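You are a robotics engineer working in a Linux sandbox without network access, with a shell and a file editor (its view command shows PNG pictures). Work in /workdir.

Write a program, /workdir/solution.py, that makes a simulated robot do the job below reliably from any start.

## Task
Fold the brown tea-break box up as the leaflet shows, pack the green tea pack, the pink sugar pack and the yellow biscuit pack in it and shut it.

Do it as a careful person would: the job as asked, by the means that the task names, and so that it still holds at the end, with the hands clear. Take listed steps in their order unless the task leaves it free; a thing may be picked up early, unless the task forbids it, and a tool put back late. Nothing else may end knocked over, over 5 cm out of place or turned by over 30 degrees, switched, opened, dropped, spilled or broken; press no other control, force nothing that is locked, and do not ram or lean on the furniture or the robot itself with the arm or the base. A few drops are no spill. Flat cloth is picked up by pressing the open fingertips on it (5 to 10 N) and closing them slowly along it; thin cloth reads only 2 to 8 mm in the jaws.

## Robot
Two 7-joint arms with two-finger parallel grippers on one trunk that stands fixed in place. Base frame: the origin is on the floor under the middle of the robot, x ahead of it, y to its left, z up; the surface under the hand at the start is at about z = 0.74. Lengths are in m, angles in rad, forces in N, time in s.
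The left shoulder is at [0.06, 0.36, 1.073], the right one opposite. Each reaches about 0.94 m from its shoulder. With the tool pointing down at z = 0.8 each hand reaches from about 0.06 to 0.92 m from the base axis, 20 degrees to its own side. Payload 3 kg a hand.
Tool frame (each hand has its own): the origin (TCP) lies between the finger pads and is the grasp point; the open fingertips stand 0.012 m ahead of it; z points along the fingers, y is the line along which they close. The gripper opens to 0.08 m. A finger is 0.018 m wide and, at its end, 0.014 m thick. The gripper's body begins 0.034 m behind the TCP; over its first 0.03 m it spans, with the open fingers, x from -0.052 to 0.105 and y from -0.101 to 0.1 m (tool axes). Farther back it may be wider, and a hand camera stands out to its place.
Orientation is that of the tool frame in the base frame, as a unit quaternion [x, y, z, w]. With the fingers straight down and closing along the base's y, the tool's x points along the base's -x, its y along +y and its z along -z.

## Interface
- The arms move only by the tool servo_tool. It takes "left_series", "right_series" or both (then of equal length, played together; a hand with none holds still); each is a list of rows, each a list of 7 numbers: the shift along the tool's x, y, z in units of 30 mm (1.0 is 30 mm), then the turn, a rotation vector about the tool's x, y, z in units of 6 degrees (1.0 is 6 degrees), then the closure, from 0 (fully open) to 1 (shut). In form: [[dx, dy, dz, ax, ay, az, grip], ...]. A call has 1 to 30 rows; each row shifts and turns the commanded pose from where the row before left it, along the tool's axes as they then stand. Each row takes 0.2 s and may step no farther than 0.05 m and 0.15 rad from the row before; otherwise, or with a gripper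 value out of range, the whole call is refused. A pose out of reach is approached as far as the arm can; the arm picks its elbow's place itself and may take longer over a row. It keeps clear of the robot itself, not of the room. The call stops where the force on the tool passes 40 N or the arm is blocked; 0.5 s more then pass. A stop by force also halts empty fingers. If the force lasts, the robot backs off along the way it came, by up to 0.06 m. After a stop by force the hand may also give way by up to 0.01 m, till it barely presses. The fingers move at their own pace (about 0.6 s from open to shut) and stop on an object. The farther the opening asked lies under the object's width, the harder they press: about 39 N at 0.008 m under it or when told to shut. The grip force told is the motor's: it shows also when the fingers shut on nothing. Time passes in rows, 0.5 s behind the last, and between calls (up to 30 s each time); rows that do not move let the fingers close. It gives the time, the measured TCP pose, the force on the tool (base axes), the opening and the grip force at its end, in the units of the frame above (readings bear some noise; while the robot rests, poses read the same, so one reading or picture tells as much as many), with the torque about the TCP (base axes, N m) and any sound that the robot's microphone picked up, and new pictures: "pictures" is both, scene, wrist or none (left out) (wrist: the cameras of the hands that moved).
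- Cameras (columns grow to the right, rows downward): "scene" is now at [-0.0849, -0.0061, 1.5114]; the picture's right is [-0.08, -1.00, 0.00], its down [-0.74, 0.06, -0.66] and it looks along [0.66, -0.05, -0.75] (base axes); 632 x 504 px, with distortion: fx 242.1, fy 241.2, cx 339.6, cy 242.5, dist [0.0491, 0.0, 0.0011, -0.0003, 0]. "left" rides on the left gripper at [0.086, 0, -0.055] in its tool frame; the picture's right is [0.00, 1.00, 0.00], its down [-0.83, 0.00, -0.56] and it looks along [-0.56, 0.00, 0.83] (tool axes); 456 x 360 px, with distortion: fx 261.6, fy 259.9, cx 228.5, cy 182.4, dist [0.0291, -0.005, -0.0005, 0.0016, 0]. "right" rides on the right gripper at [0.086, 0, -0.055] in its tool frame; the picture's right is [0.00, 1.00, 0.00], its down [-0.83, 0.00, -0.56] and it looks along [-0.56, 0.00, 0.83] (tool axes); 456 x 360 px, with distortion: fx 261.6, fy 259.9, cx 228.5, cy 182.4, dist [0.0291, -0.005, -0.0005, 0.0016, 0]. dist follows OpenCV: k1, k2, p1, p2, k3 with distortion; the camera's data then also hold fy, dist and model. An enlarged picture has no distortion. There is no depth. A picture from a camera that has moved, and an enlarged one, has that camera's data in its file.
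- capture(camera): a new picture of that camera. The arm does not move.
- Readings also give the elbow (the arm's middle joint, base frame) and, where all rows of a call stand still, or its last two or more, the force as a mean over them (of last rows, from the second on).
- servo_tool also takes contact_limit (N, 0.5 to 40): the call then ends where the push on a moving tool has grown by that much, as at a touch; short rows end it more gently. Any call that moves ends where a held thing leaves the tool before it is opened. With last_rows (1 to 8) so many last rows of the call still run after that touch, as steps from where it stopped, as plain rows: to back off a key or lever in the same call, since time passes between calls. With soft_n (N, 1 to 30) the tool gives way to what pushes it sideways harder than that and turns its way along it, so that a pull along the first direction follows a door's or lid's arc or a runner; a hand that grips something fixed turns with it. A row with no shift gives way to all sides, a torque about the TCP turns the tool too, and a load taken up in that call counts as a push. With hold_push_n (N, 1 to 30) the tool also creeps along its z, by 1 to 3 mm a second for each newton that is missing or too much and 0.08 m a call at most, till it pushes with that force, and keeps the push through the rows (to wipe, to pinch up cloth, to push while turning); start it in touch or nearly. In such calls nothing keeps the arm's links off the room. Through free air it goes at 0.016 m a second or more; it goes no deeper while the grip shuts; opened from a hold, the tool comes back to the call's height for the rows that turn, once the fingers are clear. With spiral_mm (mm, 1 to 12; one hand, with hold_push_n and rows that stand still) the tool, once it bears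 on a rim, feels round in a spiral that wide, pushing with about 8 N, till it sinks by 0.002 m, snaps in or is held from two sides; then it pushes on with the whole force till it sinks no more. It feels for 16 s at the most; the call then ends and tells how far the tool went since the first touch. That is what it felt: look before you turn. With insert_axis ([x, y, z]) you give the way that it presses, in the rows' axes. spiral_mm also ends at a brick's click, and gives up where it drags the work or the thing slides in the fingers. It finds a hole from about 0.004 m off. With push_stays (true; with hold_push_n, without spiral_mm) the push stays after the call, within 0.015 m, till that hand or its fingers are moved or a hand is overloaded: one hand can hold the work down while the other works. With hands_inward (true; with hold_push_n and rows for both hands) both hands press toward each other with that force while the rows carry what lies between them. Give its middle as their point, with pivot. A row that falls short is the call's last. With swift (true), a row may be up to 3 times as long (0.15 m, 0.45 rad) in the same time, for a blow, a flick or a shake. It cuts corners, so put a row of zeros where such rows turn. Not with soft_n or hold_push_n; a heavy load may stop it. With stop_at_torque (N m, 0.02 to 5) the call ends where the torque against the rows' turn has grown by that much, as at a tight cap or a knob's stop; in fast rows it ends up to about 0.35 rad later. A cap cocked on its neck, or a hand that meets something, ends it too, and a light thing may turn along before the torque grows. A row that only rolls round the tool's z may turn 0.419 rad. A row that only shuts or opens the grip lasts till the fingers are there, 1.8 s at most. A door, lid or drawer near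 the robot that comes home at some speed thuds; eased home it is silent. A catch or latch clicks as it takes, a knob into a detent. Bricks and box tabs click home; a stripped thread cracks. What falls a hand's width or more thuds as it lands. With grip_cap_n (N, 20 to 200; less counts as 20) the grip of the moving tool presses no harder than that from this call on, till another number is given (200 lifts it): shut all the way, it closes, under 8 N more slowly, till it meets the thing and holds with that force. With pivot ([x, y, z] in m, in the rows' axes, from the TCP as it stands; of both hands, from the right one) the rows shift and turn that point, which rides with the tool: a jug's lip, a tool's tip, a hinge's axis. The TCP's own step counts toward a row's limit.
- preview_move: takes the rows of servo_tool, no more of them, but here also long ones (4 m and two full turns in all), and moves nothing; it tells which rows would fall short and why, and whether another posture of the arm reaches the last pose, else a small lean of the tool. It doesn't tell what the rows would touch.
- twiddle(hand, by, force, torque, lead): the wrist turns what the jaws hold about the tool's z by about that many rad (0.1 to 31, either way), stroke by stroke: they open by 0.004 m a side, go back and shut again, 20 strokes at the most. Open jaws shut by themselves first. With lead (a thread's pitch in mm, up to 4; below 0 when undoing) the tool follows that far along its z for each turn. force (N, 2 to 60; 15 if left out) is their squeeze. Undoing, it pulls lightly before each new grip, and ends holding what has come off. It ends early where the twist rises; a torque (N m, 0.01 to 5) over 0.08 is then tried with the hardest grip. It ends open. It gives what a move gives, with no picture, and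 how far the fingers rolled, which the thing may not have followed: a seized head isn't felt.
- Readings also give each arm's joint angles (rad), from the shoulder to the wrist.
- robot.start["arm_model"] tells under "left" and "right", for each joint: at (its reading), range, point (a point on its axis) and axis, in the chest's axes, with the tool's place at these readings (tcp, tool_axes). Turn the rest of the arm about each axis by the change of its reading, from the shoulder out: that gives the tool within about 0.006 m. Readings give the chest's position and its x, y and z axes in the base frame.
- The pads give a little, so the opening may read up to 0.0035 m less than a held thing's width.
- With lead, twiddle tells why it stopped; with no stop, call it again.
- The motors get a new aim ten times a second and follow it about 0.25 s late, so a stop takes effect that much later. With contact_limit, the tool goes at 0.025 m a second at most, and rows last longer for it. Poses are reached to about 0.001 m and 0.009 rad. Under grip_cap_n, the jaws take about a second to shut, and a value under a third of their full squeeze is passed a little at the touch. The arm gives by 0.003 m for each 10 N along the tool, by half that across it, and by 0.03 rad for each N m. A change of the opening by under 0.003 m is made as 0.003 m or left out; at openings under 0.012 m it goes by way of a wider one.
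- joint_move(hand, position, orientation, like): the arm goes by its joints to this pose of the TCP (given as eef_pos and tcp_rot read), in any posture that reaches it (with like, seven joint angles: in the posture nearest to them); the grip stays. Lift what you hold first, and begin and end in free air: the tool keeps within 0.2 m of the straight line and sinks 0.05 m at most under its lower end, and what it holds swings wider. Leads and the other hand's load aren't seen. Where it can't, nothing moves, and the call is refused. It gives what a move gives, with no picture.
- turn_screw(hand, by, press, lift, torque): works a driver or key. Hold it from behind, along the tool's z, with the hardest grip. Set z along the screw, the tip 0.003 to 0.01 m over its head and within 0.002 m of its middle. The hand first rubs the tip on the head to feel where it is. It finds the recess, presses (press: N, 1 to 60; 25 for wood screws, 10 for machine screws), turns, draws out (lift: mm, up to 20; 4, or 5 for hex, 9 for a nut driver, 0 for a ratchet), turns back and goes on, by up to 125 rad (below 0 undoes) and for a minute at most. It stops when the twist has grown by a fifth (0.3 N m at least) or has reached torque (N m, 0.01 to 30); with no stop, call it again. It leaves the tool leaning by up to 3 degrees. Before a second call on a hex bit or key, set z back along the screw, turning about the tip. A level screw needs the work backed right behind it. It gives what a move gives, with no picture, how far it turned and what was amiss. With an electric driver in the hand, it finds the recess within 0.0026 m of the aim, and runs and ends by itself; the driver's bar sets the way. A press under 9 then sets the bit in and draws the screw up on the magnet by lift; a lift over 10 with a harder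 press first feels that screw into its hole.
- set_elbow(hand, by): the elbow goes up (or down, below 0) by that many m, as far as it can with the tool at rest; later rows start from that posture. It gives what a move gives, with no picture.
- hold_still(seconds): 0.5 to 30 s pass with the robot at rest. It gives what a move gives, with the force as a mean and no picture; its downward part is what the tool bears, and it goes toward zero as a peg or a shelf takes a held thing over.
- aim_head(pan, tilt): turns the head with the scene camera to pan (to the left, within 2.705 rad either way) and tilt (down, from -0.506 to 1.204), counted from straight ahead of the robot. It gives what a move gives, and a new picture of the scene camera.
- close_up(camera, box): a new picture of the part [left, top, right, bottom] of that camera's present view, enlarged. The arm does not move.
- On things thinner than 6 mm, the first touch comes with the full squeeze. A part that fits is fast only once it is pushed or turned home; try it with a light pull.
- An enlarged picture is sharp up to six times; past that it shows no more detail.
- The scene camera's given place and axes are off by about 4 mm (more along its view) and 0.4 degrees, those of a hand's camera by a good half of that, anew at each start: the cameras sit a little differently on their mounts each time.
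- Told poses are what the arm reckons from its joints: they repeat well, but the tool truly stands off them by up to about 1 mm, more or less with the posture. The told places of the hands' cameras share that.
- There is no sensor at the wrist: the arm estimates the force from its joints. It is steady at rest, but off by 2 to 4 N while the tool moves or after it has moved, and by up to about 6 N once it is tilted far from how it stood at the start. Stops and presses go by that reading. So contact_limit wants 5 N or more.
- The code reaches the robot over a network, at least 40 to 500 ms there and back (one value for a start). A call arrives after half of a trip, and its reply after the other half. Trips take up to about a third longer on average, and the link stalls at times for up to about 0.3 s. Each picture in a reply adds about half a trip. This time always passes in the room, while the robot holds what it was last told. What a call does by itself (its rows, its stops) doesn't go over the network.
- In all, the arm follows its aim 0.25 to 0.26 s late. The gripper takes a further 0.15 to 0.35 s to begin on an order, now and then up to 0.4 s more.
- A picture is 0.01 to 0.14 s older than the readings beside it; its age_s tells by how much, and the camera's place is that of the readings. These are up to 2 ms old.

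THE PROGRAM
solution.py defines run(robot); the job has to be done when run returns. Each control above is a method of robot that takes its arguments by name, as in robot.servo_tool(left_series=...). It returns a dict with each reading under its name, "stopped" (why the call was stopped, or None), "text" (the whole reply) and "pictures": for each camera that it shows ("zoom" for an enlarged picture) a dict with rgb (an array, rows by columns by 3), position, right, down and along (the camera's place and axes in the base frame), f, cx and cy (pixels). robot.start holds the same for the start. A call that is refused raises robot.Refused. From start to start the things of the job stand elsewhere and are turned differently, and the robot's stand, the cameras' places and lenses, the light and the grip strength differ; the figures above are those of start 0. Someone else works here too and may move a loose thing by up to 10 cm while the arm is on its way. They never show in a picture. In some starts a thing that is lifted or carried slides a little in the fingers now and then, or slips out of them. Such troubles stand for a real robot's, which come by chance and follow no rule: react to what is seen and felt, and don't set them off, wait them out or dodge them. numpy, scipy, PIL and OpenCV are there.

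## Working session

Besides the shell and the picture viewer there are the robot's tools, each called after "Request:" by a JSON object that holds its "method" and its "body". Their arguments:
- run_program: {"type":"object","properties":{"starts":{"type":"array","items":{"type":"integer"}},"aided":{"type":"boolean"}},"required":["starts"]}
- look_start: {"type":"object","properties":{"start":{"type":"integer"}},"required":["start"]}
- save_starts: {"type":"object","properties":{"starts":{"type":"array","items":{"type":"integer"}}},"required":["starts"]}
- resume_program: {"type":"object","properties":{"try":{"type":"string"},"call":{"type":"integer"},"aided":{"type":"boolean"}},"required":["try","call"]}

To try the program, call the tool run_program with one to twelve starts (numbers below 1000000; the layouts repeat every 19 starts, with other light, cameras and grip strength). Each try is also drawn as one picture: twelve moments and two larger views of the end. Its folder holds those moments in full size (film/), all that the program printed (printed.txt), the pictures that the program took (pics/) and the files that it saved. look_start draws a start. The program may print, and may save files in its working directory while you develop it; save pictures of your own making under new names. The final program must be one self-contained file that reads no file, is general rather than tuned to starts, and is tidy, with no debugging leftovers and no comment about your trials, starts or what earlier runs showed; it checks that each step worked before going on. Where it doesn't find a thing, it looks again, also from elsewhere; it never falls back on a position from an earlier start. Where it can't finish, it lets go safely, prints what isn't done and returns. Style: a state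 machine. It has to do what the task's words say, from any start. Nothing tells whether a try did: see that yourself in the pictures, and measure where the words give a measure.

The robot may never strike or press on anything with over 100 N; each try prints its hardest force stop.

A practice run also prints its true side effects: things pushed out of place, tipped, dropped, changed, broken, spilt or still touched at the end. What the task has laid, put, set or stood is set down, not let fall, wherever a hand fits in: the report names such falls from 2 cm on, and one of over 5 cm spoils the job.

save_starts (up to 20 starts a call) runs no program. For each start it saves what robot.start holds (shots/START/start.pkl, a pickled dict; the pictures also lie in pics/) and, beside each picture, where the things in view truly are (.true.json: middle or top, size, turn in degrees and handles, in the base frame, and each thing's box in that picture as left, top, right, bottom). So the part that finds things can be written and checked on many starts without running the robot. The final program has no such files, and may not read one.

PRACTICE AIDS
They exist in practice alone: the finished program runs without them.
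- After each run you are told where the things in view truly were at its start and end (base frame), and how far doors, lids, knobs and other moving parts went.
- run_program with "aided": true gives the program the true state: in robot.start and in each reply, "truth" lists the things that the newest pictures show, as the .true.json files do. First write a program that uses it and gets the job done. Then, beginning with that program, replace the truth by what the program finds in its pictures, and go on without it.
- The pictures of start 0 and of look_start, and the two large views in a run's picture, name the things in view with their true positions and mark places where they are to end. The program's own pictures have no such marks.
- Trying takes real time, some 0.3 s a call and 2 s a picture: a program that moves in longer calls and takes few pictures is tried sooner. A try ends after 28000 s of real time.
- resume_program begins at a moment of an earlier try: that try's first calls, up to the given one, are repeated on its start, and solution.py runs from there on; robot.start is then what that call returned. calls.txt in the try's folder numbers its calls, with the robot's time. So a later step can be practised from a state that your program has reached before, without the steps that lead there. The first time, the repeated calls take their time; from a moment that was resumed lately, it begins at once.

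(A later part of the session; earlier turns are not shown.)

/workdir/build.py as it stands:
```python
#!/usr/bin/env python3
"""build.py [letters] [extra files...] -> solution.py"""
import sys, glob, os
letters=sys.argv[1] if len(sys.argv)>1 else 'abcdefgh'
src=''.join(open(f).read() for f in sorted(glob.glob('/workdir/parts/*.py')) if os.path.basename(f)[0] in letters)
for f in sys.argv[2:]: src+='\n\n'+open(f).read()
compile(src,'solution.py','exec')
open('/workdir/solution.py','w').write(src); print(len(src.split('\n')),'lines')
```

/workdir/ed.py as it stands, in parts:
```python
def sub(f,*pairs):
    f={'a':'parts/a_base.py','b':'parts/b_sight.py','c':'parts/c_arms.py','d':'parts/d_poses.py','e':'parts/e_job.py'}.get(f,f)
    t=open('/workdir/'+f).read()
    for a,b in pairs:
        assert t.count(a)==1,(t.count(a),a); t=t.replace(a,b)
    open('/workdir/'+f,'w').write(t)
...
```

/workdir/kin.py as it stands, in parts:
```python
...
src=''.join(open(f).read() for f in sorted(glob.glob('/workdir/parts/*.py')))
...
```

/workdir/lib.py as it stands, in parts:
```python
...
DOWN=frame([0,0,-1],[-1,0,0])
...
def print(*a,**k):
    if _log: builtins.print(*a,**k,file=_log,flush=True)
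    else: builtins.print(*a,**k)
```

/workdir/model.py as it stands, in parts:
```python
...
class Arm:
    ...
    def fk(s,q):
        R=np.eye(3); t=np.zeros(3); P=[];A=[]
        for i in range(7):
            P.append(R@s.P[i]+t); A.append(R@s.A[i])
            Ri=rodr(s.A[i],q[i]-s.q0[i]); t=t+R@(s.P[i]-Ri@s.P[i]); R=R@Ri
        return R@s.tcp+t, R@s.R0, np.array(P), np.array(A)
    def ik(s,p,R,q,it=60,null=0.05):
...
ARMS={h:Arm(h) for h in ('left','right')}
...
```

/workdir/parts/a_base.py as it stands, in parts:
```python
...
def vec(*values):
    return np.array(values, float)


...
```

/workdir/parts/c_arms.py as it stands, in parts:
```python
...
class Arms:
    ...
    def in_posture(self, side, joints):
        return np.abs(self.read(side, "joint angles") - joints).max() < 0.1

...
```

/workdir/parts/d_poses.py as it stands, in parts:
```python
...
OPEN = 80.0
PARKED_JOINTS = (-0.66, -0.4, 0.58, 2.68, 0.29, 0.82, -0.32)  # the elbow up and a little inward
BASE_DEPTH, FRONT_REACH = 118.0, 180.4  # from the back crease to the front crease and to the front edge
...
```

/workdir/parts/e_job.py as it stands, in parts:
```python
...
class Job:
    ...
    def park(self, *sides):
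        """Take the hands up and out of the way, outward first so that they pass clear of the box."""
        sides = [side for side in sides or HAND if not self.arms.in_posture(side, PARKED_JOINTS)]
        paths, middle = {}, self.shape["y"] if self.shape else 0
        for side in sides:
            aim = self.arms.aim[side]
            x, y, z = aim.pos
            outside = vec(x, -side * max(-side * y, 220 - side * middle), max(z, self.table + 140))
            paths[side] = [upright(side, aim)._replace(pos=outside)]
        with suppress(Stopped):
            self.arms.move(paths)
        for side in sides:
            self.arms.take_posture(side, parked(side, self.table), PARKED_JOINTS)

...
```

```bash
cd /workdir; cat kin.py; cat last.sh; cat ed.py; cat mont.py
```

```text
"""kinematic dry run of the job: kin.py layouts... [-v]"""
import sys, re, glob, json, pickle, numpy as np
from scipy.spatial.transform import Rotation as Rot
import model, dev
from model import ARMS
from ikfit import step
src=''.join(open(f).read() for f in sorted(glob.glob('/workdir/parts/*.py')))
i=src.index('class Job:'); src=src[:i]+re.sub(r'raise (Trouble|Moved)\((?!"no hand|"the arms cannot).*\)\n','pass\n',src[i:])
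ns={}; exec(compile(src,'sol','exec'),ns); globals().update({k:v for k,v in ns.items() if k[:2]!='__'})
VERB='-v' in sys.argv
import traceback
def where(): return '>'.join(f'{f.name}:{f.lineno}' for f in traceback.extract_stack() if f.filename=='sol' and hasattr(Job,f.name) and f.name!='step')
def armarm(q):
    S=[]
    for h in ('left','right'):
        a=ARMS[h]; p,R,_,_=a.fk(q[h]); s=a.spheres(q[h])
        hb=[(*(p+R@np.array(v)/1000),r/1000) for v,r in (((0,-78,-62),28),((0,-40,-62),28),((0,0,-70),32),((0,40,-62),28),((0,78,-62),28),((90,0,-62),18),((-35,0,-65),22))]
        S.append(np.vstack([s,hb]))
    return 1000*(np.linalg.norm(S[0][:,None,:3]-S[1][None,:,:3],axis=2)-S[0][:,None,3]-S[1][None,:,3]).min()
class Fake:
    class Refused(Exception): pass
    def __init__(s,st):
        s.q={h:np.array(st[h+'_joint angles']) for h in ARMS}; s.g={h:.08 for h in ARMS}; s.t=0; s.start=dict(st,**s.reading()); s.cmd={h:ARMS[h].fk(s.q[h])[:2] for h in ARMS}; s.worst={}; s.calls=0
    def reading(s):
        r={'stopped':None,'t':s.t,'heard':'click'}
        for h,a in ARMS.items():
            p,R,P,A=a.fk(s.q[h]); r.update({h+'_eef_pos':p,h+'_tcp_rot':Rot.from_matrix(R).as_quat(),h+'_joint angles':s.q[h],h+'_elbow':P[3],h+'_finger_gap':s.g[h],h+'_wrist_force':np.zeros(3)})
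        return r
    def note(s,k,v):
        if v<s.worst.get(k,(1e9,))[0]: s.worst[k]=(v,s.at)
    def check(s,hs):
        for h in hs:
            a=ARMS[h]; m=a.margin(s.q[h]); P=a.fk(s.q[h])[2]
            for j in (3,4,5,6): s.note(f'{h[0]}j{j+1}',m[j])
            if h=='right': s.note('ey',P[3][1]); s.note('wy',P[5][1])
            s.note(h[0]+'in',abs(P[3][1]))
        s.note('aa',armarm(s.q))
    def servo_tool(s,**k):
        s.at=where(); hs=[h for h in ARMS if h+'_series' in k]; s.calls+=1
        for i in range(len(k[hs[0]+'_series'])):
            for h in hs:
                r=np.array(k[h+'_series'][i]); p,R=s.cmd[h]
                assert np.linalg.norm(r[:3])<=1.667 and np.linalg.norm(r[3:6])*6<=8.59,(s.at,r)
                p=p+R@r[:3]*0.03; R=R@Rot.from_rotvec(r[3:6]*6,degrees=True).as_matrix(); s.cmd[h]=(p,R)
                s.q[h]=step(ARMS[h],s.q[h],p,R,it=3); s.g[h]=.08*(1-r[6])
            s.t+=.2
            if i%2==0: s.check(hs)
        s.t+=.9; s.check(hs)
        if VERB: print('   ',s.at,*[f'{h[0]} {s.q[h][3:]} e{ARMS[h].fk(s.q[h])[2][3][1]:.2f}' for h in hs],f'aa{armarm(s.q):.0f}')
        return s.reading()
    def hold_still(s,seconds): s.t+=seconds; return s.reading()
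    def joint_move(s,hand,position,orientation,like):
        s.at=where()+'J'; a=ARMS[hand]; p,R=np.array(position),Rot.from_quat(orientation).as_matrix(); q=np.array(like,float); p0,R0=a.fk(q)[:2]
        for u in np.linspace(0,1,12)[1:]: q=step(a,q,p0+(p-p0)*u,R0@Rot.from_rotvec(u*Rot.from_matrix(R0.T@R).as_rotvec()).as_matrix())
        q0=s.q[hand]; pa=a.fk(q0)[0]
        for u in np.linspace(0,1,11):
            s.q[hand]=q0+(q-q0)*u; s.check([hand]); d=a.fk(s.q[hand])[0]-pa; e=(p-pa)/(np.linalg.norm(p-pa)+1e-9); s.note('dev',-1000*np.linalg.norm(d-e*(d@e)))
        s.cmd[hand]=(p,R); s.t+=1.5
        if VERB: print('   ',s.at,hand,q0,q)
        return s.reading()
    def preview_move(s,**k):
        q=dict(s.q); cmd=dict(s.cmd); hs=[h for h in ARMS if h+'_series' in k]
        for i in range(len(k[hs[0]+'_series'])):
            rs={h:np.array(k[h+'_series'][i]) for h in hs}; n=int(max(2,*[max(np.linalg.norm(r[:3]),np.linalg.norm(r[3:6])) for r in rs.values()]))
            for u in np.linspace(0,1,n+1)[1:]:
                for h,r in rs.items():
                    p,R=cmd[h]; p=p+R@r[:3]*.03*u; R=R@Rot.from_rotvec(r[3:6]*6*u,degrees=True).as_matrix(); q[h]=step(ARMS[h],q[h],p,R,it=3)
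                    if u==1:
                        cmd[h]=(p,R); p1,R1=ARMS[h].fk(q[h])[:2]
                        if np.linalg.norm(p1-p)>.003 or Rot.from_matrix(R1.T@R).magnitude()>.02:
                            if VERB: print('    preview short',where(),h,i,q[h])
                            return {'text':'fall short'}
            if armarm(q)<5:
                if VERB: print('    preview arms',where(),i)
                return {'text':'fall short'}
        return {'text':'ok'}
FOOT={}
def dry(n,stop=None):
    st=dev.shot(n); T=dev.shot_truth(n); F=Fake(st); job=Job(F); A=job.arms
    def feel(side,pose,force):
        w=where()
        if 'seat' in w: A.go(side,job.holding()._replace(pos=job.holding().pos*(1,1,0)+(0,0,788))); return True
        A.go(side,pose); return False
    A.feel=feel; job.look=lambda *a,**k:None; job.eyes.from_hand=lambda s:None; job.eyes.around=lambda *a:None
    ns['find_pack']=lambda v,name,*a:job.packs[name]
    x,y,yaw=dev.true_pose(T); job.shape=dict(FLAT,x=x,y=y,yaw=yaw,z=740.)
    v=job.eyes.wide; job.packs={}
    for t in T:
        if t['name'].endswith(' pack'): job.packs[t['name'].split()[0]]=Place(t['centre'][0]*1000,t['centre'][1]*1000,t['yaw'],740.)
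    if len(job.packs)<3: print('packs missing',n,list(job.packs))
    for nm,p in (('pink',(600,-400)),('yellow',(700,-400)),('green',(700,280))): job.packs.setdefault(nm,Place(*p,0,740.))
    job.surround=Room(); job.far_limit=FOOT.get(n,[900,774,816,740,770,760,730,735,774,790,890,840,750,760,750,790,800,722,890][n])
    job.park(); state=State.CLEAR_TABLE; out=[]
    while state is not State.DONE and state.name!=stop and len(out)<40:
        F.worst={}; t0=F.t
        try: new=job.step(state)
        except Trouble as e: print(n,state.name,'TROUBLE',e,F.at,F.q); break
        W=F.worst; out.append(W)
        lim=dict(ey=-.385,wy=-.42,aa=15,dev=-45,lin=.15,rin=.15); bad=[f'{k}={v:.2f}@{at}' for k,(v,at) in W.items() if v<lim.get(k,.1)]
        if bad or VERB or '-t' in sys.argv: print(n,state.name,f'{F.t-t0:.0f}s',*bad)
        state=new
    print(n,'end',state.name,f't={F.t:.0f} calls={F.calls}')
if __name__=='__main__':
    np.set_printoptions(precision=2,suppress=True,linewidth=200)
    stop=[a for a in sys.argv[1:] if a.isupper()]
    for n in [int(a) for a in sys.argv[1:] if a.isdigit()]: dry(n,*stop)
#!/bin/bash
# last.sh [cols width ids...]: log of the newest run, and a montage
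d=$(ls -d /workdir/runs/* | tail -1); echo $d; cat $d/log.txt; n=$(basename $d | cut -c1-3)
if [ -n "$1" ]; then python3 /workdir/mont.py $((10#$n)) "$@"; fi
def sub(f,*pairs):
    f={'a':'parts/a_base.py','b':'parts/b_sight.py','c':'parts/c_arms.py','d':'parts/d_poses.py','e':'parts/e_job.py'}.get(f,f)
    t=open('/workdir/'+f).read()
    for a,b in pairs:
        assert t.count(a)==1,(t.count(a),a); t=t.replace(a,b)
    open('/workdir/'+f,'w').write(t)
def cut(f,a,b,new):
    """replace from the start of a up to (not including) b"""
    f={'a':'parts/a_base.py','b':'parts/b_sight.py','c':'parts/c_arms.py','d':'parts/d_poses.py','e':'parts/e_job.py'}.get(f,f)
    t=open('/workdir/'+f).read(); assert t.count(a)==1,(t.count(a),a); i=t.index(a); j=t.index(b,i+1) if b else len(t)
    open('/workdir/'+f,'w').write(t[:i]+new+t[j:])
#!/usr/bin/env python3
"""mont.py run [cols] [width] [ids...] -> /tmp/m.png"""
import sys, glob, os
from PIL import Image, ImageDraw
run=sys.argv[1]
d=sorted(glob.glob(f'/workdir/runs/{int(run):03d}_*'))[0]
cols=int(sys.argv[2]) if len(sys.argv)>2 else 3
w=int(sys.argv[3]) if len(sys.argv)>3 else 500
fs=[f for f in sorted(glob.glob(d+'/pics/*.png')) if not os.path.basename(f).startswith('000')]
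if len(sys.argv)>4:
    sel=[]
    for a in sys.argv[4:]:
        if ':' in a:
            i,j=a.split(':'); sel+=fs[int(i) if i else None:int(j) if j else None]
        else: sel.append(fs[int(a)])
    fs=sel
if not fs: print("no pictures"); sys.exit()
h=int(w*0.795); rows=(len(fs)+cols-1)//cols
W=Image.new('RGB',(cols*w,rows*h))
for i,f in enumerate(fs):
    im=Image.open(f).convert('RGB').resize((w,h),Image.LANCZOS)
    ImageDraw.Draw(im).text((3,3),os.path.basename(f)[:-4],fill=(255,255,0))
    W.paste(im,((i%cols)*w,(i//cols)*h))
W.save('/tmp/m.png'); print(len(fs),W.size)
```

```bash
cd /workdir; cat model.py | head -70; cat ikfit.py | head -30; cat dev.py | head -50
```

```text
"""kinematics + rough clearance model (development only)"""
import numpy as np, pickle
from scipy.spatial.transform import Rotation as Rot
from lib import V, rot, frame, unit, sd, cd, Box, DOWN
_st=pickle.load(open('/workdir/shots/0/start.pkl','rb')); AM=_st['arm_model']; CH=np.array([0,0,1.073])
def rodr(a,t):
    K=np.array([[0,-a[2],a[1]],[a[2],0,-a[0]],[-a[1],a[0],0]]); return np.eye(3)+np.sin(t)*K+(1-np.cos(t))*K@K
class Arm:
    def __init__(s,h):
        m=AM[h]; s.h=h; s.ey=None; s.q0=np.array(m['at']); s.lim=np.array(m['range']); s.P=np.array(m['point'])+CH; s.A=np.array([unit(a) for a in m['axis']])
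        s.tcp=np.array(m['tcp'])+CH; s.R0=Rot.from_matrix(np.array(m['tool_axes']).T).as_matrix()
    def fk(s,q):
        R=np.eye(3); t=np.zeros(3); P=[];A=[]
        for i in range(7):
            P.append(R@s.P[i]+t); A.append(R@s.A[i])
            Ri=rodr(s.A[i],q[i]-s.q0[i]); t=t+R@(s.P[i]-Ri@s.P[i]); R=R@Ri
        return R@s.tcp+t, R@s.R0, np.array(P), np.array(A)
    def ik(s,p,R,q,it=60,null=0.05):
        q=q.copy(); mid=s.lim.mean(1); half=(s.lim[:,1]-s.lim[:,0])/2
        for k in range(it):
            p0,R0,P,A=s.fk(q); e=np.r_[p-p0,0.3*Rot.from_matrix(R@R0.T).as_rotvec()]
            J=np.vstack([np.cross(A,p0-P).T,0.3*A.T]); err=np.linalg.norm(e)
            if err<2e-4 and k>3: break
            Ji=J.T@np.linalg.inv(J@J.T+1e-4*np.eye(6))
            u=(q-mid)/half; g=-null*(u**7*4+0.3*(q-s.q0)/half)
            if s.ey is not None:
                Je=np.r_[np.cross(A[:3],P[3]-P[:3])[:,1],0,0,0,0]; g=-null*u**7*2+Je*(s.ey-P[3][1])*14
            dq=Ji@e+(np.eye(7)-Ji@J)@g*(k<it-8); dq*=min(1,0.3/max(1e-9,abs(dq).max()))
            q=np.clip(q+dq,s.lim[:,0]+0.02,s.lim[:,1]-0.02)
        return q,err
    def margin(s,q): return np.minimum(q-s.lim[:,0],s.lim[:,1]-q)
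    def spheres(s,q):
        p,R,P,A=s.fk(q); out=[]
        def cap(a,b,r,n): out.extend([(*(a+(b-a)*t),r) for t in np.linspace(0,1,n)])
        z=R[:,2]
        cap(p-z*0.135,p-z*0.235,0.047,4)
        cap(P[5]-A[5]*0.03,P[5]+A[5]*0.03,0.055,3); cap(P[5],p-z*0.207,0.05,3)
        sg=SIDE[s.h]
        cap(P[5]+A[5]*0.06*sg,P[5]+A[5]*0.085*sg,0.045,2)
        cap(P[5]+A[5]*0.085*sg,P[5]+A[5]*0.06*sg-A[4]*FORE[s.h]*0.16,0.035,5)
        cap(P[5]-A[4]*FORE[s.h]*0.19,P[5]-A[4]*FORE[s.h]*0.36,0.06,4)
        cap(P[3]-A[3]*0.05,P[3]+A[3]*0.05,0.065,3); cap(P[1],P[2],0.065,6)
        return np.array(out)
ARMS={h:Arm(h) for h in ('left','right')}
FORE={h:np.sign(a.A[4]@(a.P[5]-a.P[3])) for h,a in ARMS.items()}
SIDE={h:np.sign(a.A[5][1])*(1 if h=='right' else -1) for h,a in ARMS.items()}
def _box(x0,x1,y0,y1,z0,z1,st=5):
    ax=[np.linspace(a,b,max(2,int(abs(b-a)/st)+1)) for a,b in ((x0,x1),(y0,y1),(z0,z1))]
    G=np.stack(np.meshgrid(*ax,indexing='ij'),-1); m=np.ones(G.shape[:3],bool); m[1:-1,1:-1,1:-1]=False
    return G[m]
def _body():
    b=_box(-1,1,-101,101,-34,-104,6); b=np.vstack([b,_box(-1,1,-101,101,-34,-36,6)*[0.5,1,1]])
    b[:,0]*=np.interp(-b[:,2],[34,104],[19,26])
    c=_box(-12,12,-13,13,-14,14); c=c@rot([0,1,0],-34).T+[93,0,-62]
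    st=np.vstack([_box(-5,5,-5,5,-5,5,10)+V(25,0,-85)+(V(85,0,-62)-V(25,0,-85))*t for t in np.linspace(0,1,10)])
    return {'body':b,'cw':_box(-52,-30,-25,25,-48,-85),'cam':np.vstack([c,st])}
BODY=_body()
def hand_parts(gap):
    t=_box(-9,9,0,14,-7,12,3); f=_box(-10.5,10.5,0,1,-7,-34,3)
    f[:,1]=np.where(f[:,1]>0.5,np.interp(-f[:,2],[7,28],[14,26]),np.interp(-f[:,2],[7,28],[8,18]))
    def two(a): a=a+[0,gap/2,0]; return np.vstack([a,a*[1,-1,1]])
    return dict(BODY,tip=two(t),flare=two(f))
# ---- box panels: name -> (parent, hinge point, axis, polygon)
def _mir(p): return [(-x,y) for x,y in p]
EAR=[(100,61),(150,61),(153,65),(153,103),(130,117),(100,118.5)]
WING=[(92,124),(103,127),(115,135),(130,151),(145.5,171),(145.5,208),(92,227)]
PAN={'base':(None,None,None,[(-103.3,-59),(103.3,-59),(103.3,59),(-103.3,59)]),
 'F':('base',(0,-59),(-1,0),[(-100,-59),(-100,-120.5),(100,-120.5),(100,-59)]),
 'B':('base',(0,59),(1,0),[(-100,59),(100,59),(100,120.5),(-100,120.5)]),
 'L':('B',(0,122),(1,0),[(-92,122),(92,122),(92,236.5),(-92,236.5)]),
import numpy as np, pickle, sys
from model import ARMS, Rot
np.set_printoptions(precision=2,suppress=True,linewidth=200)
def trace(run):
    import glob
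    f=open(glob.glob(f'/workdir/runs/{run}*/trace.pkl')[0],'rb'); out=[]
    try:
        while 1: out.append(pickle.load(f))
    except EOFError: return out
def step(a,q,p,R,lam=1e-4,w=0.3,W=np.ones(7),it=4):
    for k in range(it):
        p0,R0,P,A=a.fk(q); e=np.r_[p-p0,w*Rot.from_matrix(R@R0.T).as_rotvec()]
        J=np.vstack([np.cross(A,p0-P).T,w*A.T]); Ji=(W[:,None]*J.T)@np.linalg.inv(J@(W[:,None]*J.T)+lam*np.eye(6))
        q=np.clip(q+Ji@e,a.lim[:,0],a.lim[:,1])
    return q
def segs(run):
    T=trace(run); out=[]
    for (_,_,_,r0),(n,name,k,r1) in zip(T,T[1:]):
        if name!='servo_tool' or r1['stopped']: continue
        for h in ('left','right'):
            if h+'_series' in k: out.append((n,h,np.array(r0[h+'_joint angles']),np.array(k[h+'_series']),np.array(r1[h+'_joint angles'])))
    return out
def roll(a,q,rows,**kw):
    p,R=a.fk(q)[:2]
    for r in rows:
        p=p+R@r[:3]*0.03; R=R@Rot.from_rotvec(r[3:6]*6,degrees=True).as_matrix(); q=step(a,q,p,R,**kw)
    return q
if __name__=='__main__':
    for n,h,q0,rows,q1 in segs(sys.argv[1]):
        a=ARMS[h]; q=roll(a,q0,rows); e=lambda q:a.fk(q)[2][3][1]
"""helpers for offline work"""
import sys, json, glob, pickle, numpy as np, cv2
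from PIL import Image
np.set_printoptions(precision=1, suppress=True, linewidth=200)
def parts(*names):
    ns={}
    for f in sorted(glob.glob('/workdir/parts/*.py')):
        if not names or f.split('/')[-1][0] in names: exec(compile(open(f).read(),f,'exec'),ns)
    return ns
def pic(f):
    c=json.load(open(f.replace('.png','.json')))
    c={k:(np.array(v) if isinstance(v,list) else v) for k,v in c.items()}
    c['rgb']=np.array(Image.open(f).convert('RGB')); return c
def shot(i): return pickle.load(open(f'/workdir/shots/{i}/start.pkl','rb'))
def shot_truth(i):
    T=json.load(open(f'/workdir/shots/{i}/pics/000_scene.true.json'))['things']; return T
def true_pose(T):
    b=[t for t in T if t['name'].endswith('tea-break box')]
    if not b: return None
    b=b[0]; yaw=b['yaw']
    return b['centre'][0]*1000,b['centre'][1]*1000,yaw
def sheet(ims,cols,f='/tmp/m.png',w=None):
    ims=[np.dstack([i]*3) if i.ndim==2 else i for i in ims]
    h0,w0=ims[0].shape[:2]
    if w: h0,w0=int(h0*w/w0),w
    ims=[cv2.resize(np.ascontiguousarray(i).astype(np.uint8),(w0,h0),interpolation=cv2.INTER_AREA) for i in ims]
    while len(ims)%cols: ims.append(ims[0]*0)
    Image.fromarray(np.vstack([np.hstack(ims[i:i+cols]) for i in range(0,len(ims),cols)])).save(f)
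def overlay(ns,view,shape,reach=2.5,k=2):
    o=ns['Outline'](view,shape); o.match(reach)
    im=cv2.resize(view.picture['rgb'],None,fx=k,fy=k,interpolation=cv2.INTER_CUBIC)
    im=np.clip(im*1.25,0,255).astype(np.uint8)
    for p,s,off,g in zip(o.pixels,o.seen,o.offset,o.grain):
        cv2.circle(im,tuple(np.int32((p*k+(k-1)/2)*8)),8,(0,255,0) if s and abs(off*g)<1.6 else (255,0,0),-1,shift=3)
    return im
PIV={'lid wing':(92,177),'inner wall':(173.1,0),'outer wall':(103.3,0),'wall top':(166.3,0),'back ear':(100,90.5),'front ear':(100,-90.5)}
def fine_pose(T):
    """x,y,yaw of the flat blank from all hinge pivots"""
    x,y,yaw=true_pose(T); A=[(0,0)];Bp=[(x,y)]
    for t in T:
        n=t['name'][20:]
        for k,p in PIV.items():
            if n.endswith(k) and 'pivot' in t and 'ear' not in k and 'wing' not in k: A.append((p[0]*(1 if n[0]=='r' else -1),p[1])); Bp.append(np.array(t['pivot'][:2])*1000)
    A=np.array(A,float);Bp=np.array(Bp); a=A-A.mean(0); b=Bp-Bp.mean(0)
    th=np.arctan2((a[:,0]*b[:,1]-a[:,1]*b[:,0]).sum(),(a*b).sum()); R=np.array([[np.cos(th),-np.sin(th)],[np.sin(th),np.cos(th)]])
    return (*(Bp.mean(0)-R@A.mean(0)),np.degrees(th))
def load_views(ns,d,mounts):
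    fs=[f for f in sorted(glob.glob(f'/workdir/runs/{d}/pics/*.png')) if '/000' not in f]
    return [ns['View']({'zoom':'scene'}.get(k:=f.split('_')[-1][:-4],k),pic(f),mounts) for f in fs]
```

```bash
cd /workdir; cat > x/park1.py <<'E'
import numpy as np, model
from model import ARMS, Rot
from lib import DOWN
np.set_printoptions(precision=2,suppress=True)
a=ARMS['right']; print(a.lim.T)
R=Rot.from_quat([0,1,0,0]).as_matrix()
for p in ((.45,-.4,.98),(.52,-.36,.98),(.55,-.33,1.0)):
  for ey in (-.40,-.37,-.34,-.31,-.28,-.24):
    a.ey=ey; q,e=a.ik(np.array(p),R,np.array([0,-.2,0,2.5,0,.8,0.]),it=200); print(p,ey,q,a.fk(q)[2][3],round(e,4))
E
PYTHONPATH=. python3 x/park1.py
```

```text
Traceback (most recent call last):
  File "/workdir/x/park1.py", line 1, in <module>
    import numpy as np, model
  File "/workdir/model.py", line 4, in <module>
    from lib import V, rot, frame, unit, sd, cd, Box, DOWN
  File "/workdir/lib.py", line 1, in <module>
    import numpy as np, time, pickle, cv2
ModuleNotFoundError: No module named 'cv2'
```

```bash
cd /workdir; echo $PYTHONPATH; mv x/park1.py t3.py; python3 t3.py
```

```text
[[-2.86 -1.73 -2.86  0.1  -2.86 -0.58 -3.65]
 [ 2.86  1.73  2.86  3.04  2.86  3.12  2.08]]
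(0.45, -0.4, 0.98) -0.4 [ 0.03 -0.34 -0.14  2.69 -0.06  0.79 -0.05] [ 0.03 -0.37  1.4 ] 0.0
(0.45, -0.4, 0.98) -0.37 [-0.03 -0.34 -0.07  2.69 -0.03  0.79 -0.08] [ 0.03 -0.36  1.4 ] 0.0
(0.45, -0.4, 0.98) -0.34 [-0.1  -0.34 -0.01  2.69 -0.    0.79 -0.1 ] [ 0.03 -0.36  1.4 ] 0.0
(0.45, -0.4, 0.98) -0.31 [-0.16 -0.34  0.06  2.69  0.03  0.79 -0.12] [ 0.03 -0.35  1.4 ] 0.0001
(0.45, -0.4, 0.98) -0.28 [-0.22 -0.34  0.13  2.69  0.06  0.79 -0.15] [ 0.03 -0.34  1.4 ] 0.0001
(0.45, -0.4, 0.98) -0.24 [-0.66 -0.4   0.58  2.68  0.29  0.82 -0.32] [ 0.04 -0.29  1.39] 0.0002
(0.52, -0.36, 0.98) -0.4 [ 0.05 -0.13 -0.05  2.48 -0.01  0.79  0.01] [ 0.1  -0.36  1.4 ] 0.0
(0.52, -0.36, 0.98) -0.37 [ 0.01 -0.13 -0.01  2.48 -0.    0.79  0.  ] [ 0.1  -0.36  1.4 ] 0.0
(0.52, -0.36, 0.98) -0.34 [-0.03 -0.13  0.03  2.48  0.    0.79 -0.  ] [ 0.1  -0.36  1.4 ] 0.0
(0.52, -0.36, 0.98) -0.31 [-0.06 -0.13  0.06  2.48  0.01  0.79 -0.01] [ 0.1  -0.36  1.4 ] 0.0
(0.52, -0.36, 0.98) -0.28 [-0.1  -0.13  0.1   2.48  0.02  0.79 -0.01] [ 0.1  -0.36  1.4 ] 0.0
(0.52, -0.36, 0.98) -0.24 [-0.15 -0.13  0.15  2.48  0.03  0.79 -0.02] [ 0.1  -0.35  1.4 ] 0.0
(0.55, -0.33, 1.0) -0.4 [ 0.06 -0.08 -0.    2.36 -0.    0.86  0.06] [ 0.12 -0.36  1.39] 0.0
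(0.55, -0.33, 1.0) -0.37 [ 0.04 -0.08  0.02  2.36  0.    0.86  0.06] [ 0.12 -0.36  1.39] 0.0
(0.55, -0.33, 1.0) -0.34 [ 0.01 -0.08  0.05  2.36  0.01  0.86  0.06] [ 0.12 -0.36  1.39] 0.0
(0.55, -0.33, 1.0) -0.31 [-0.02 -0.08  0.08  2.36  0.01  0.86  0.06] [ 0.12 -0.35  1.39] 0.0
(0.55, -0.33, 1.0) -0.28 [-0.05 -0.08  0.11  2.36  0.01  0.86  0.05] [ 0.12 -0.35  1.39] 0.0
(0.55, -0.33, 1.0) -0.24 [-0.09 -0.08  0.15  2.36  0.01  0.86  0.05] [ 0.12 -0.35  1.39] 0.0
```

```bash
cd /workdir; python3 - <<'E'
from ed import *
sub('d',("PARKED_JOINTS = (-0.66, -0.4, 0.58, 2.68, 0.29, 0.82, -0.32)  # the elbow up and a little inward","PARKED_JOINTS = (-0.1, -0.34, 0.0, 2.69, 0.0, 0.79, -0.1)  # the elbow straight up"))
sub('kin.py',("ns={}; exec(","import os\nfor a_,b_ in eval(os.environ.get('SUB','[]')):\n    assert a_ in src,a_; src=src.replace(a_,b_)\nns={}; exec("))
E
(python3 kin.py 1 3 6 8 12 16 17 > /tmp/k1.txt &
SUB='[("(-0.1, -0.34, 0.0, 2.69, 0.0, 0.79, -0.1)","(0.2,-0.34,-0.32,2.69,-0.14,0.79,0.0)")]' python3 kin.py 1 3 6 8 12 16 17 > /tmp/k2.txt; wait); cut -c1-230 /tmp/k1.txt; echo; cut -c1-230 /tmp/k2.txt
```

```text
1 FRONT_WALL 67s ey=-0.40@front_wall:1298>park:1050
1 SIDE_WALLS 36s lin=0.13@side_walls:1431 aa=-16.74@side_walls:1431
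1 SIDE_WALLS 64s aa=11.15@side_walls:1431
1 end DONE t=656 calls=248
3 PLACE_BLANK 19s ey=-0.39@place_blank:1319>park:1050
3 SIDE_WALLS 36s lin=0.13@side_walls:1431 aa=-16.69@side_walls:1431
3 SIDE_WALLS 64s aa=11.15@side_walls:1431
3 PACK 25s ey=-0.40@pack:1460>pick:1148 wy=-0.43@pack:1460>pick:1148
3 PACK 26s rj4=0.06@pack:1460>pick:1140 ey=-0.40@pack:1460>pick:1146 wy=-0.44@pack:1460>pick:1140
3 end DONE t=649 calls=247
6 FRONT_WALL 67s rj4=0.02@front_wall:1298>park:1050 ey=-0.54@front_wall:1298>park:1050
6 PLACE_BLANK 17s rj4=0.10@place_blank:1319>park:1050
6 SIDE_WALLS 36s lin=0.13@side_walls:1431 aa=-16.59@side_walls:1431
6 SIDE_WALLS 64s aa=11.15@side_walls:1431
6 PACK 29s ey=-0.39@pack:1483>park:1052J
6 end DONE t=638 calls=238
8 FRONT_WALL 67s dev=-50.34@front_wall:1298>park:1052J
8 PLACE_BLANK 20s rj4=0.02@place_blank:1316>take_front:1081 ey=-0.39@place_blank:1316>take_front:1081
8 SIDE_WALLS 36s lin=0.13@side_walls:1431 aa=-16.74@side_walls:1431
8 SIDE_WALLS 64s aa=11.15@side_walls:1431
8 PACK 28s ey=-0.39@pack:1460>pick:1146 wy=-0.48@pack:1460>pick:1140 rin=0.15@pack:1479
8 end DONE t=656 calls=247
12 SIDE_WALLS 36s lin=0.13@side_walls:1431 aa=-16.74@side_walls:1431
12 SIDE_WALLS 64s aa=11.15@side_walls:1431
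12 PACK 25s ey=-0.40@pack:1460>pick:1146 wy=-0.44@pack:1460>pick:1140
12 PACK 30s ey=-0.42@pack:1483>park:1052J wy=-0.42@pack:1460>pick:1140 rin=0.12@pack:1479
12 end DONE t=640 calls=238
16 PLACE_BLANK 26s lin=0.14@place_blank:1316>take_front:1089 dev=-98.24@place_blank:1319>park:1052J
16 SIDE_WALLS 36s lin=0.13@side_walls:1431 aa=-16.74@side_walls:1431
16 SIDE_WALLS 64s aa=11.15@side_walls:1431
16 end DONE t=665 calls=248
17 FRONT_WALL 67s rj4=0.00@front_wall:1298>park:1050 ey=-0.47@front_wall:1298>park:1050
17 PLACE_BLANK 17s lj4=0.08@place_blank:1319>park:1050
17 EARS 59s rj6=0.10@ears:1382 rin=0.15@ears:1382
17 EARS 67s lj6=0.10@ears:1382 lin=0.15@ears:1382
17 SIDE_WALLS 36s lin=0.14@side_walls:1431 aa=-16.54@side_walls:1431
17 SIDE_WALLS 64s aa=11.15@side_walls:1431
17 end DONE t=662 calls=256

1 CLEAR_TABLE 35s ey=-0.39@clear_table:1235>pick:1140
1 FRONT_WALL 67s ey=-0.45@front_wall:1298>park:1050
1 BACK_WALL 80s ey=-0.39@back_wall:1354>park:1052J
1 EARS 58s aa=-32.76@ears:1382 rj6=0.00@ears:1382 ey=-0.39@ears:1371
1 EARS 67s lj6=0.00@ears:1382 aa=-11.39@ears:1382 ey=-0.40@ears:1367>hold_box:1126>park:1052J
1 SIDE_WALLS 36s lin=0.11@side_walls:1413 aa=-57.48@side_walls:1431
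1 SIDE_WALLS 64s ey=-0.39@side_walls:1397>hold_box:1126>park:1052J aa=-13.84@side_walls:1431
1 PACK 28s ey=-0.41@pack:1483>park:1052J rin=0.14@pack:1479
1 PACK 29s ey=-0.40@pack:1483>park:1052J rin=0.14@pack:1479
1 WINGS 50s ey=-0.40@wings:1494>hold_box:1129>take_front:1081 aa=-12.08@wings:1516
1 WINGS 44s ey=-0.39@wings:1494>hold_box:1126>park:1052J
1 SHUT 66s ey=-0.39@shut:1547
1 end DONE t=656 calls=248
3 FRONT_WALL 67s lin=0.15@front_wall:1279 ey=-0.39@front_wall:1288>park:1052J
3 PLACE_BLANK 19s ey=-0.42@place_blank:1319>park:1050
3 BACK_WALL 80s ey=-0.39@back_wall:1354>park:1052J
3 EARS 59s aa=-28.66@ears:1382 rj6=0.01@ears:1382 ey=-0.39@ears:1371
3 EARS 67s lj6=0.01@ears:1382 aa=-11.25@ears:1382 ey=-0.40@ears:1367>hold_box:1126>park:1052J
3 SIDE_WALLS 36s lin=0.11@side_walls:1431 aa=-58.40@side_walls:1431
3 SIDE_WALLS 64s ey=-0.39@side_walls:1397>hold_box:1126>park:1052J aa=-13.28@side_walls:1431
3 PACK 25s ey=-0.39@pack:1483>park:1052J wy=-0.43@pack:1460>pick:1140
3 PACK 26s rj4=0.07@pack:1460>pick:1140 ey=-0.41@pack:1460>pick:1140 wy=-0.45@pack:1460>pick:1140 rin=0.14@pack:1479
3 WINGS 50s ey=-0.40@wings:1494>hold_box:1129>take_front:1081 aa=-12.10@wings:1516
3 WINGS 44s ey=-0.39@wings:1494>hold_box:1126>park:1052J
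3 SHUT 66s ey=-0.39@shut:1547
3 end DONE t=649 calls=247
6 FRONT_WALL TROUBLE an arm fell short by 173 mm, 28 degrees front_wall:1297>release_front:1116 {'left': array([ 0.2 , -0.35, -0.31,  2.69, -0.15,  0.8 ,  0.01]), 'right': array([ 2.86,  0.46, -2.18,  2.97,  0.44,  0.34, -0.92])}
6 end FRONT_WALL t=68 calls=30
8 FRONT_WALL 67s lin=0.14@front_wall:1279 ey=-0.39@front_wall:1288>park:1052J dev=-50.46@front_wall:1298>park:1052J
8 PLACE_BLANK 20s rj4=0.03@place_blank:1316>take_front:1081 ey=-0.43@place_blank:1316>take_front:1081
8 BACK_WALL 80s ey=-0.39@back_wall:1354>park:1052J
8 EARS 58s aa=-31.26@ears:1382 rj6=0.00@ears:1382 ey=-0.39@ears:1371
8 EARS 67s lj6=0.00@ears:1382 aa=-11.39@ears:1382 ey=-0.40@ears:1367>hold_box:1126>park:1052J
8 SIDE_WALLS 36s lin=0.11@side_walls:1413 aa=-57.48@side_walls:1431
8 SIDE_WALLS 64s ey=-0.39@side_walls:1397>hold_box:1126>park:1052J aa=-13.84@side_walls:1431
8 PACK 28s ey=-0.40@pack:1483>park:1052J rin=0.15@pack:1479
8 PACK 28s ey=-0.43@pack:1483>park:1052J wy=-0.49@pack:1460>pick:1140 rin=0.11@pack:1479
8 WINGS 50s ey=-0.40@wings:1494>hold_box:1129>take_front:1081 aa=-12.08@wings:1516
8 WINGS 44s ey=-0.39@wings:1494>hold_box:1126>park:1052J
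8 SHUT 66s ey=-0.39@shut:1547
8 end DONE t=656 calls=247
12 FRONT_WALL 67s ey=-0.39@front_wall:1288>park:1052J
12 PLACE_BLANK 18s ey=-0.40@place_blank:1316>take_front:1081
12 BACK_WALL 80s ey=-0.39@back_wall:1354>park:1052J
12 EARS 59s aa=-32.63@ears:1382 rj6=0.00@ears:1382 ey=-0.39@ears:1371
12 EARS 67s lj6=0.00@ears:1382 aa=-11.39@ears:1382 ey=-0.40@ears:1367>hold_box:1126>park:1052J
12 SIDE_WALLS 36s lin=0.11@side_walls:1413 aa=-57.48@side_walls:1431
12 SIDE_WALLS 64s ey=-0.39@side_walls:1397>hold_box:1126>park:1052J aa=-13.84@side_walls:1431
12 PACK 25s ey=-0.39@pack:1483>park:1052J wy=-0.44@pack:1460>pick:1140
12 PACK 30s ey=-0.46@pack:1460>pick:1140 wy=-0.44@pack:1460>pick:1140 rin=0.10@pack:1479 dev=-53.01@pack:1483>park:1052J
12 WINGS 50s ey=-0.40@wings:1494>hold_box:1129>take_front:1081 aa=-12.08@wings:1516
12 WINGS 44s ey=-0.39@wings:1494>hold_box:1126>park:1052J
12 SHUT 66s ey=-0.39@shut:1547
12 end DONE t=640 calls=238
16 FRONT_WALL 66s ey=-0.39@front_wall:1298>park:1052J
16 PLACE_BLANK 26s lin=0.12@place_blank:1316>take_front:1089
16 BACK_WALL 80s ey=-0.39@back_wall:1354>park:1052J
16 EARS 58s aa=-28.39@ears:1382 rj6=0.00@ears:1382 ey=-0.39@ears:1371
16 EARS 67s lj6=0.00@ears:1382 aa=-11.39@ears:1382 ey=-0.40@ears:1367>hold_box:1126>park:1052J
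16 SIDE_WALLS 36s lin=0.11@side_walls:1413 aa=-57.48@side_walls:1431
16 SIDE_WALLS 64s ey=-0.39@side_walls:1397>hold_box:1126>park:1052J aa=-13.84@side_walls:1431
16 PACK 31s ey=-0.41@pack:1483>park:1052J rin=0.14@pack:1479
16 PACK 26s ey=-0.40@pack:1483>park:1052J rin=0.15@pack:1479
16 WINGS 50s ey=-0.40@wings:1494>hold_box:1129>take_front:1081 aa=-12.08@wings:1516
16 WINGS 44s ey=-0.39@wings:1494>hold_box:1126>park:1052J
16 SHUT 66s ey=-0.39@shut:1547
16 end DONE t=665 calls=248
17 CLEAR_TABLE 33s ey=-0.40@clear_table:1241>park:1052J
17 FRONT_WALL 67s rj4=0.04@front_wall:1298>park:1050 ey=-0.56@front_wall:1298>park:1050
17 PLACE_BLANK 17s lj4=0.08@place_blank:1319>park:1050
17 BACK_WALL TROUBLE an arm fell short by 108 mm, 28 degrees back_wall:1350 {'left': array([ 0.82,  0.42, -0.27,  2.57,  1.52,  0.33, -2.49]), 'right': array([-0.44,  1.09,  1.17,  1.87,  2.63, -0.58, -3.65])}
17 end BACK_WALL t=188 calls=77
```

```bash
cd /workdir; python3 - <<'E'
from ed import *
sub('d',("PARKED_JOINTS = (-0.1, -0.34, 0.0, 2.69, 0.0, 0.79, -0.1)  # the elbow straight up",
"# Reaching out from these postures, the left elbow swings clear of the right arm, which keeps off the wall.\nPARKED_JOINTS = {-1: (-0.45, -0.36, 0.36, 2.69, 0.18, 0.8, -0.23), 1: (-0.2, -0.34, 0.11, 2.69, 0.05, 0.79, -0.14)}"))
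sub('e',("in_posture(side, PARKED_JOINTS)","in_posture(side, PARKED_JOINTS[side])"),("self.table), PARKED_JOINTS)","self.table), PARKED_JOINTS[side])"),
("outside = vec(x, -side","outside = vec(max(x, 420), -side"))
E
(python3 kin.py 0 1 2 3 4 5 6 7 8 9 > /tmp/k1.txt &
 python3 kin.py 10 11 12 13 14 15 16 17 18 > /tmp/k2.txt; wait); cat /tmp/k1.txt /tmp/k2.txt | cut -c1-230 
```

```text
0 EARS 67s lin=0.14@ears:1383
0 SIDE_WALLS 36s aa=9.66@side_walls:1432
0 SIDE_WALLS 64s aa=11.15@side_walls:1432
0 end DONE t=650 calls=247
1 EARS 67s lin=0.14@ears:1383
1 SIDE_WALLS 36s aa=9.66@side_walls:1432
1 SIDE_WALLS 64s aa=11.15@side_walls:1432
1 end DONE t=656 calls=248
2 PLACE_BLANK 27s rj7=0.04@place_blank:1317>take_front:1090 ey=-0.46@place_blank:1320>park:1051 dev=-95.92@place_blank:1320>park:1053J
2 EARS 67s lin=0.14@ears:1383
2 SIDE_WALLS 36s aa=9.66@side_walls:1432
2 SIDE_WALLS 64s aa=11.15@side_walls:1432
2 end DONE t=664 calls=248
3 EARS 67s lin=0.14@ears:1383
3 SIDE_WALLS 36s aa=10.32@side_walls:1432
3 SIDE_WALLS 64s aa=11.15@side_walls:1432
3 PACK 25s ey=-0.41@pack:1461>pick:1149 wy=-0.44@pack:1461>pick:1149
3 PACK 26s rj4=0.06@pack:1461>pick:1141 ey=-0.40@pack:1461>pick:1147 wy=-0.43@pack:1461>pick:1141
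3 end DONE t=650 calls=247
4 FRONT_WALL 67s rj6=0.07@front_wall:1279 ey=-0.40@front_wall:1299>park:1051
4 EARS 67s lin=0.14@ears:1383
4 SIDE_WALLS 36s aa=9.66@side_walls:1432
4 SIDE_WALLS 64s aa=11.15@side_walls:1432
4 PACK 26s ey=-0.39@pack:1461>pick:1149
4 PACK 26s ey=-0.40@pack:1469
4 end DONE t=655 calls=247
5 EARS 67s lin=0.14@ears:1383
5 SIDE_WALLS 36s aa=9.66@side_walls:1432
5 SIDE_WALLS 64s aa=11.15@side_walls:1432
5 PACK 27s rj4=0.03@pack:1461>pick:1141 rj7=0.07@pack:1461>pick:1149 ey=-0.43@pack:1469
5 end DONE t=654 calls=247
6 FRONT_WALL 67s ey=-0.42@front_wall:1299>park:1053J
6 EARS 59s rin=0.15@ears:1383
6 EARS 67s lin=0.14@ears:1383
6 SIDE_WALLS 36s aa=11.15@side_walls:1432
6 SIDE_WALLS 64s aa=11.15@side_walls:1432
6 end DONE t=639 calls=238
7 EARS 59s rin=0.15@ears:1383
7 EARS 67s lin=0.14@ears:1383
7 SIDE_WALLS 36s aa=11.12@side_walls:1432
7 SIDE_WALLS 64s aa=11.15@side_walls:1432
7 PACK 26s ey=-0.43@pack:1461>pick:1147 wy=-0.47@pack:1461>pick:1141
7 end DONE t=668 calls=256
8 PLACE_BLANK 20s rj4=0.02@place_blank:1317>take_front:1082
8 EARS 67s lin=0.14@ears:1383
8 SIDE_WALLS 36s aa=9.66@side_walls:1432
8 SIDE_WALLS 64s aa=11.15@side_walls:1432
8 PACK 28s ey=-0.39@pack:1461>pick:1149
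8 PACK 28s ey=-0.40@pack:1461>pick:1147 wy=-0.47@pack:1461>pick:1141
8 end DONE t=656 calls=247
9 FRONT_WALL TROUBLE an arm fell short by 38 mm, 10 degrees front_wall:1290 {'left': array([ 1.17,  0.79, -0.78,  1.97, -2.32, -0.58,  0.97]), 'right': array([-0.2 , -0.34,  0.11,  2.69,  0.05,  0.79, -0.14])}
9 end FRONT_WALL t=69 calls=35
10 EARS 67s lin=0.14@ears:1383
10 SIDE_WALLS 36s aa=9.66@side_walls:1432
10 SIDE_WALLS 64s aa=11.15@side_walls:1432
10 end DONE t=624 calls=230
11 EARS 67s lin=0.14@ears:1383
11 SIDE_WALLS 36s aa=9.66@side_walls:1432
11 SIDE_WALLS 64s aa=11.15@side_walls:1432
11 PACK 26s ey=-0.40@pack:1461>pick:1149
11 end DONE t=651 calls=247
12 EARS 67s lin=0.14@ears:1383
12 SIDE_WALLS 36s aa=9.66@side_walls:1432
12 SIDE_WALLS 64s aa=11.15@side_walls:1432
12 PACK 25s ey=-0.42@pack:1461>pick:1149 wy=-0.45@pack:1461>pick:1149
12 PACK 30s ey=-0.40@pack:1484>park:1053J rin=0.13@pack:1480
12 end DONE t=640 calls=238
13 EARS 67s lin=0.14@ears:1383
13 SIDE_WALLS 36s aa=9.66@side_walls:1432
13 SIDE_WALLS 64s aa=11.15@side_walls:1432
13 PACK 26s ey=-0.39@pack:1461>pick:1149
13 end DONE t=633 calls=238
14 CLEAR_TABLE 17s rj4=0.04@clear_table:1241 ey=-0.39@clear_table:1241
14 EARS 67s lin=0.14@ears:1383
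14 SIDE_WALLS 36s aa=9.66@side_walls:1432
14 SIDE_WALLS 64s aa=11.15@side_walls:1432
14 PACK 25s rj4=0.05@pack:1461>pick:1141
14 PACK 29s ey=-0.39@pack:1461>pick:1147 wy=-0.46@pack:1461>pick:1141 rin=0.14@pack:1480
14 end DONE t=652 calls=247
15 EARS 67s lin=0.14@ears:1383
15 SIDE_WALLS 36s aa=9.66@side_walls:1432
15 SIDE_WALLS 64s aa=11.15@side_walls:1432
15 end DONE t=664 calls=256
16 FRONT_WALL 66s ey=-0.39@front_wall:1279
16 PLACE_BLANK 26s dev=-114.05@place_blank:1320>park:1053J
16 EARS 67s lin=0.14@ears:1383
16 SIDE_WALLS 36s aa=9.66@side_walls:1432
16 SIDE_WALLS 64s aa=11.15@side_walls:1432
16 PACK 26s ey=-0.39@pack:1461>pick:1147
16 end DONE t=665 calls=248
17 EARS 59s rin=0.14@ears:1383
17 EARS 67s lj6=0.09@ears:1383 lin=0.13@ears:1383
17 SIDE_WALLS 36s aa=11.15@side_walls:1432
17 SIDE_WALLS 64s aa=11.15@side_walls:1432
17 end DONE t=663 calls=256
18 EARS 67s lin=0.14@ears:1383
18 SIDE_WALLS 36s aa=9.66@side_walls:1432
18 SIDE_WALLS 64s aa=11.15@side_walls:1432
18 end DONE t=636 calls=238
```

```bash
cd /workdir; cat > cfg.py <<'E'
STOP=None
FROM=(75,113)
VERBOSE=1
E
./build.py abcde devtail.py; ls runs | tail -5
```

```text
1695 lines
071_start1
072_start1
073_start1
074_start1
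075_start1
```

Request:
{"method": "resume_program", "body": {"try": "075_start1", "call": 113, "aided": true}}

```text
start 1: the program ran to its end; ended at 448 s after 140 calls; force stops 0; side effects: none; picture: runs/076_start1/film.png
truly, at the start (base frame, m): brown tea-break box middle [0.456, 0.022, 0.741], turned -88.0 degrees; green tea pack middle [0.764, 0.262, 0.749], turned 165.0 degrees; brown tea-break box inside top [0.46, 0.022, 0.743], turned -88.0 degrees; pink sugar pack middle [0.527, -0.311, 0.748], turned -104.0 degrees; yellow biscuit pack middle [0.62, -0.225, 0.749], turned 92.0 degrees; brown tea-break box right lid wing middle [0.639, -0.088, 0.741], turned to 0.0 degrees (shut 90.0, open 0.0); brown tea-break box right inner wall middle [0.462, -0.182, 0.741], turned to 0.0 degrees (shut 90.0, open 0.0); brown tea-break box right back ear middle [0.549, -0.102, 0.741], turned to 0.0 degrees (shut 90.0, open 0.0); brown tea-break box left back ear middle [0.541, 0.15, 0.741], turned to 0.0 degrees (shut 90.0, open 0.0); brown tea-break box right wall top middle [0.461, -0.148, 0.741], turned to 0.0 degrees (shut 90.0, open 0.0); brown tea-break box left lid wing middle [0.633, 0.142, 0.741], turned to 0.0 degrees (shut 90.0, open 0.0); brown tea-break box left outer wall middle [0.452, 0.157, 0.741], turned to -0.0 degrees (shut 90.0, open 0.0); brown tea-break box left wall top middle [0.451, 0.191, 0.741], turned to 0.0 degrees (shut 90.0, open 0.0); brown tea-break box back wall middle [0.547, 0.024, 0.741], turned to -0.0 degrees (shut 90.0, open 0.0); brown tea-break box right outer wall middle [0.46, -0.113, 0.741], turned to -0.0 degrees (shut 90.0, open 0.0); brown tea-break box left inner wall middle [0.45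, 0.226, 0.741], turned to 0.0 degrees (shut 90.0, open 0.0)
truly, at the end (base frame, m): brown tea-break box middle [0.531, 0.001, 0.741], turned -90.0 degrees; green tea pack middle [0.764, 0.262, 0.749], turned 165.0 degrees; brown tea-break box inside top [0.535, 0.001, 0.743], turned -90.0 degrees; pink sugar pack middle [0.529, -0.362, 0.748], turned -104.0 degrees; yellow biscuit pack middle [0.64, -0.222, 0.749], turned 92.0 degrees; thumb nut middle [0.575, 0.52, 0.747], turned -90.0 degrees; cup sign middle [0.666, 0.515, 0.795], turned -90.0 degrees; thumb nut middle [0.575, 0.6, 0.747], turned -90.0 degrees; brown tea-break box left lid wing middle [0.59, 0.117, 0.863], turned to 1.2 degrees (shut 90.0, open 0.0); brown tea-break box right lid wing middle [0.591, -0.114, 0.863], turned to 1.0 degrees (shut 90.0, open 0.0); brown tea-break box left wall top middle [0.531, 0.102, 0.805], turned to 81.5 degrees (shut 90.0, open 0.0); brown tea-break box right wall top middle [0.531, -0.099, 0.805], turned to 80.4 degrees (shut 90.0, open 0.0); brown tea-break box left outer wall middle [0.531, 0.105, 0.773], turned to 89.6 degrees (shut 90.0, open 0.0); brown tea-break box right outer wall middle [0.531, -0.102, 0.773], turned to 89.6 degrees (shut 90.0, open 0.0); brown tea-break box left inner wall middle [0.531, 0.098, 0.775], turned to 97.7 degrees (shut 90.0, open 0.0); brown tea-break box right inner wall middle [0.531, -0.095, 0.775], turned to 98.9 degrees (shut 90.0, open 0.0)
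truly, parts that move: brown tea-break box right lid wing turns from 90 (shut) to 0 (open) degrees: 0 at the start, 0 to 7.3 on the way, 1 at the end; brown tea-break box right inner wall turns from 90 (shut) to 0 (open) degrees: 0 at the start, 0 to 110.5 on the way, 98.9 at the end; brown tea-break box right back ear turns from 90 (shut) to 0 (open) degrees: 0 at the start, -68.3 to 145.6 on the way, 89.6 at the end; brown tea-break box left back ear turns from 90 (shut) to 0 (open) degrees: 0 at the start, -68.3 to 141.5 on the way, 89.5 at the end; brown tea-break box right wall top turns from 90 (shut) to 0 (open) degrees: 0 at the start, 0 to 98.1 on the way, 80.4 at the end; brown tea-break box left lid wing turns from 90 (shut) to 0 (open) degrees: 0 at the start, 0 to 8.9 on the way, 1.2 at the end; brown tea-break box left outer wall turns from 90 (shut) to 0 (open) degrees: -0 at the start, -1 to 90.3 on the way, 89.6 at the end; brown tea-break box left wall top turns from 90 (shut) to 0 (open) degrees: 0 at the start, -0.6 to 96.6 on the way, 81.5 at the end
```

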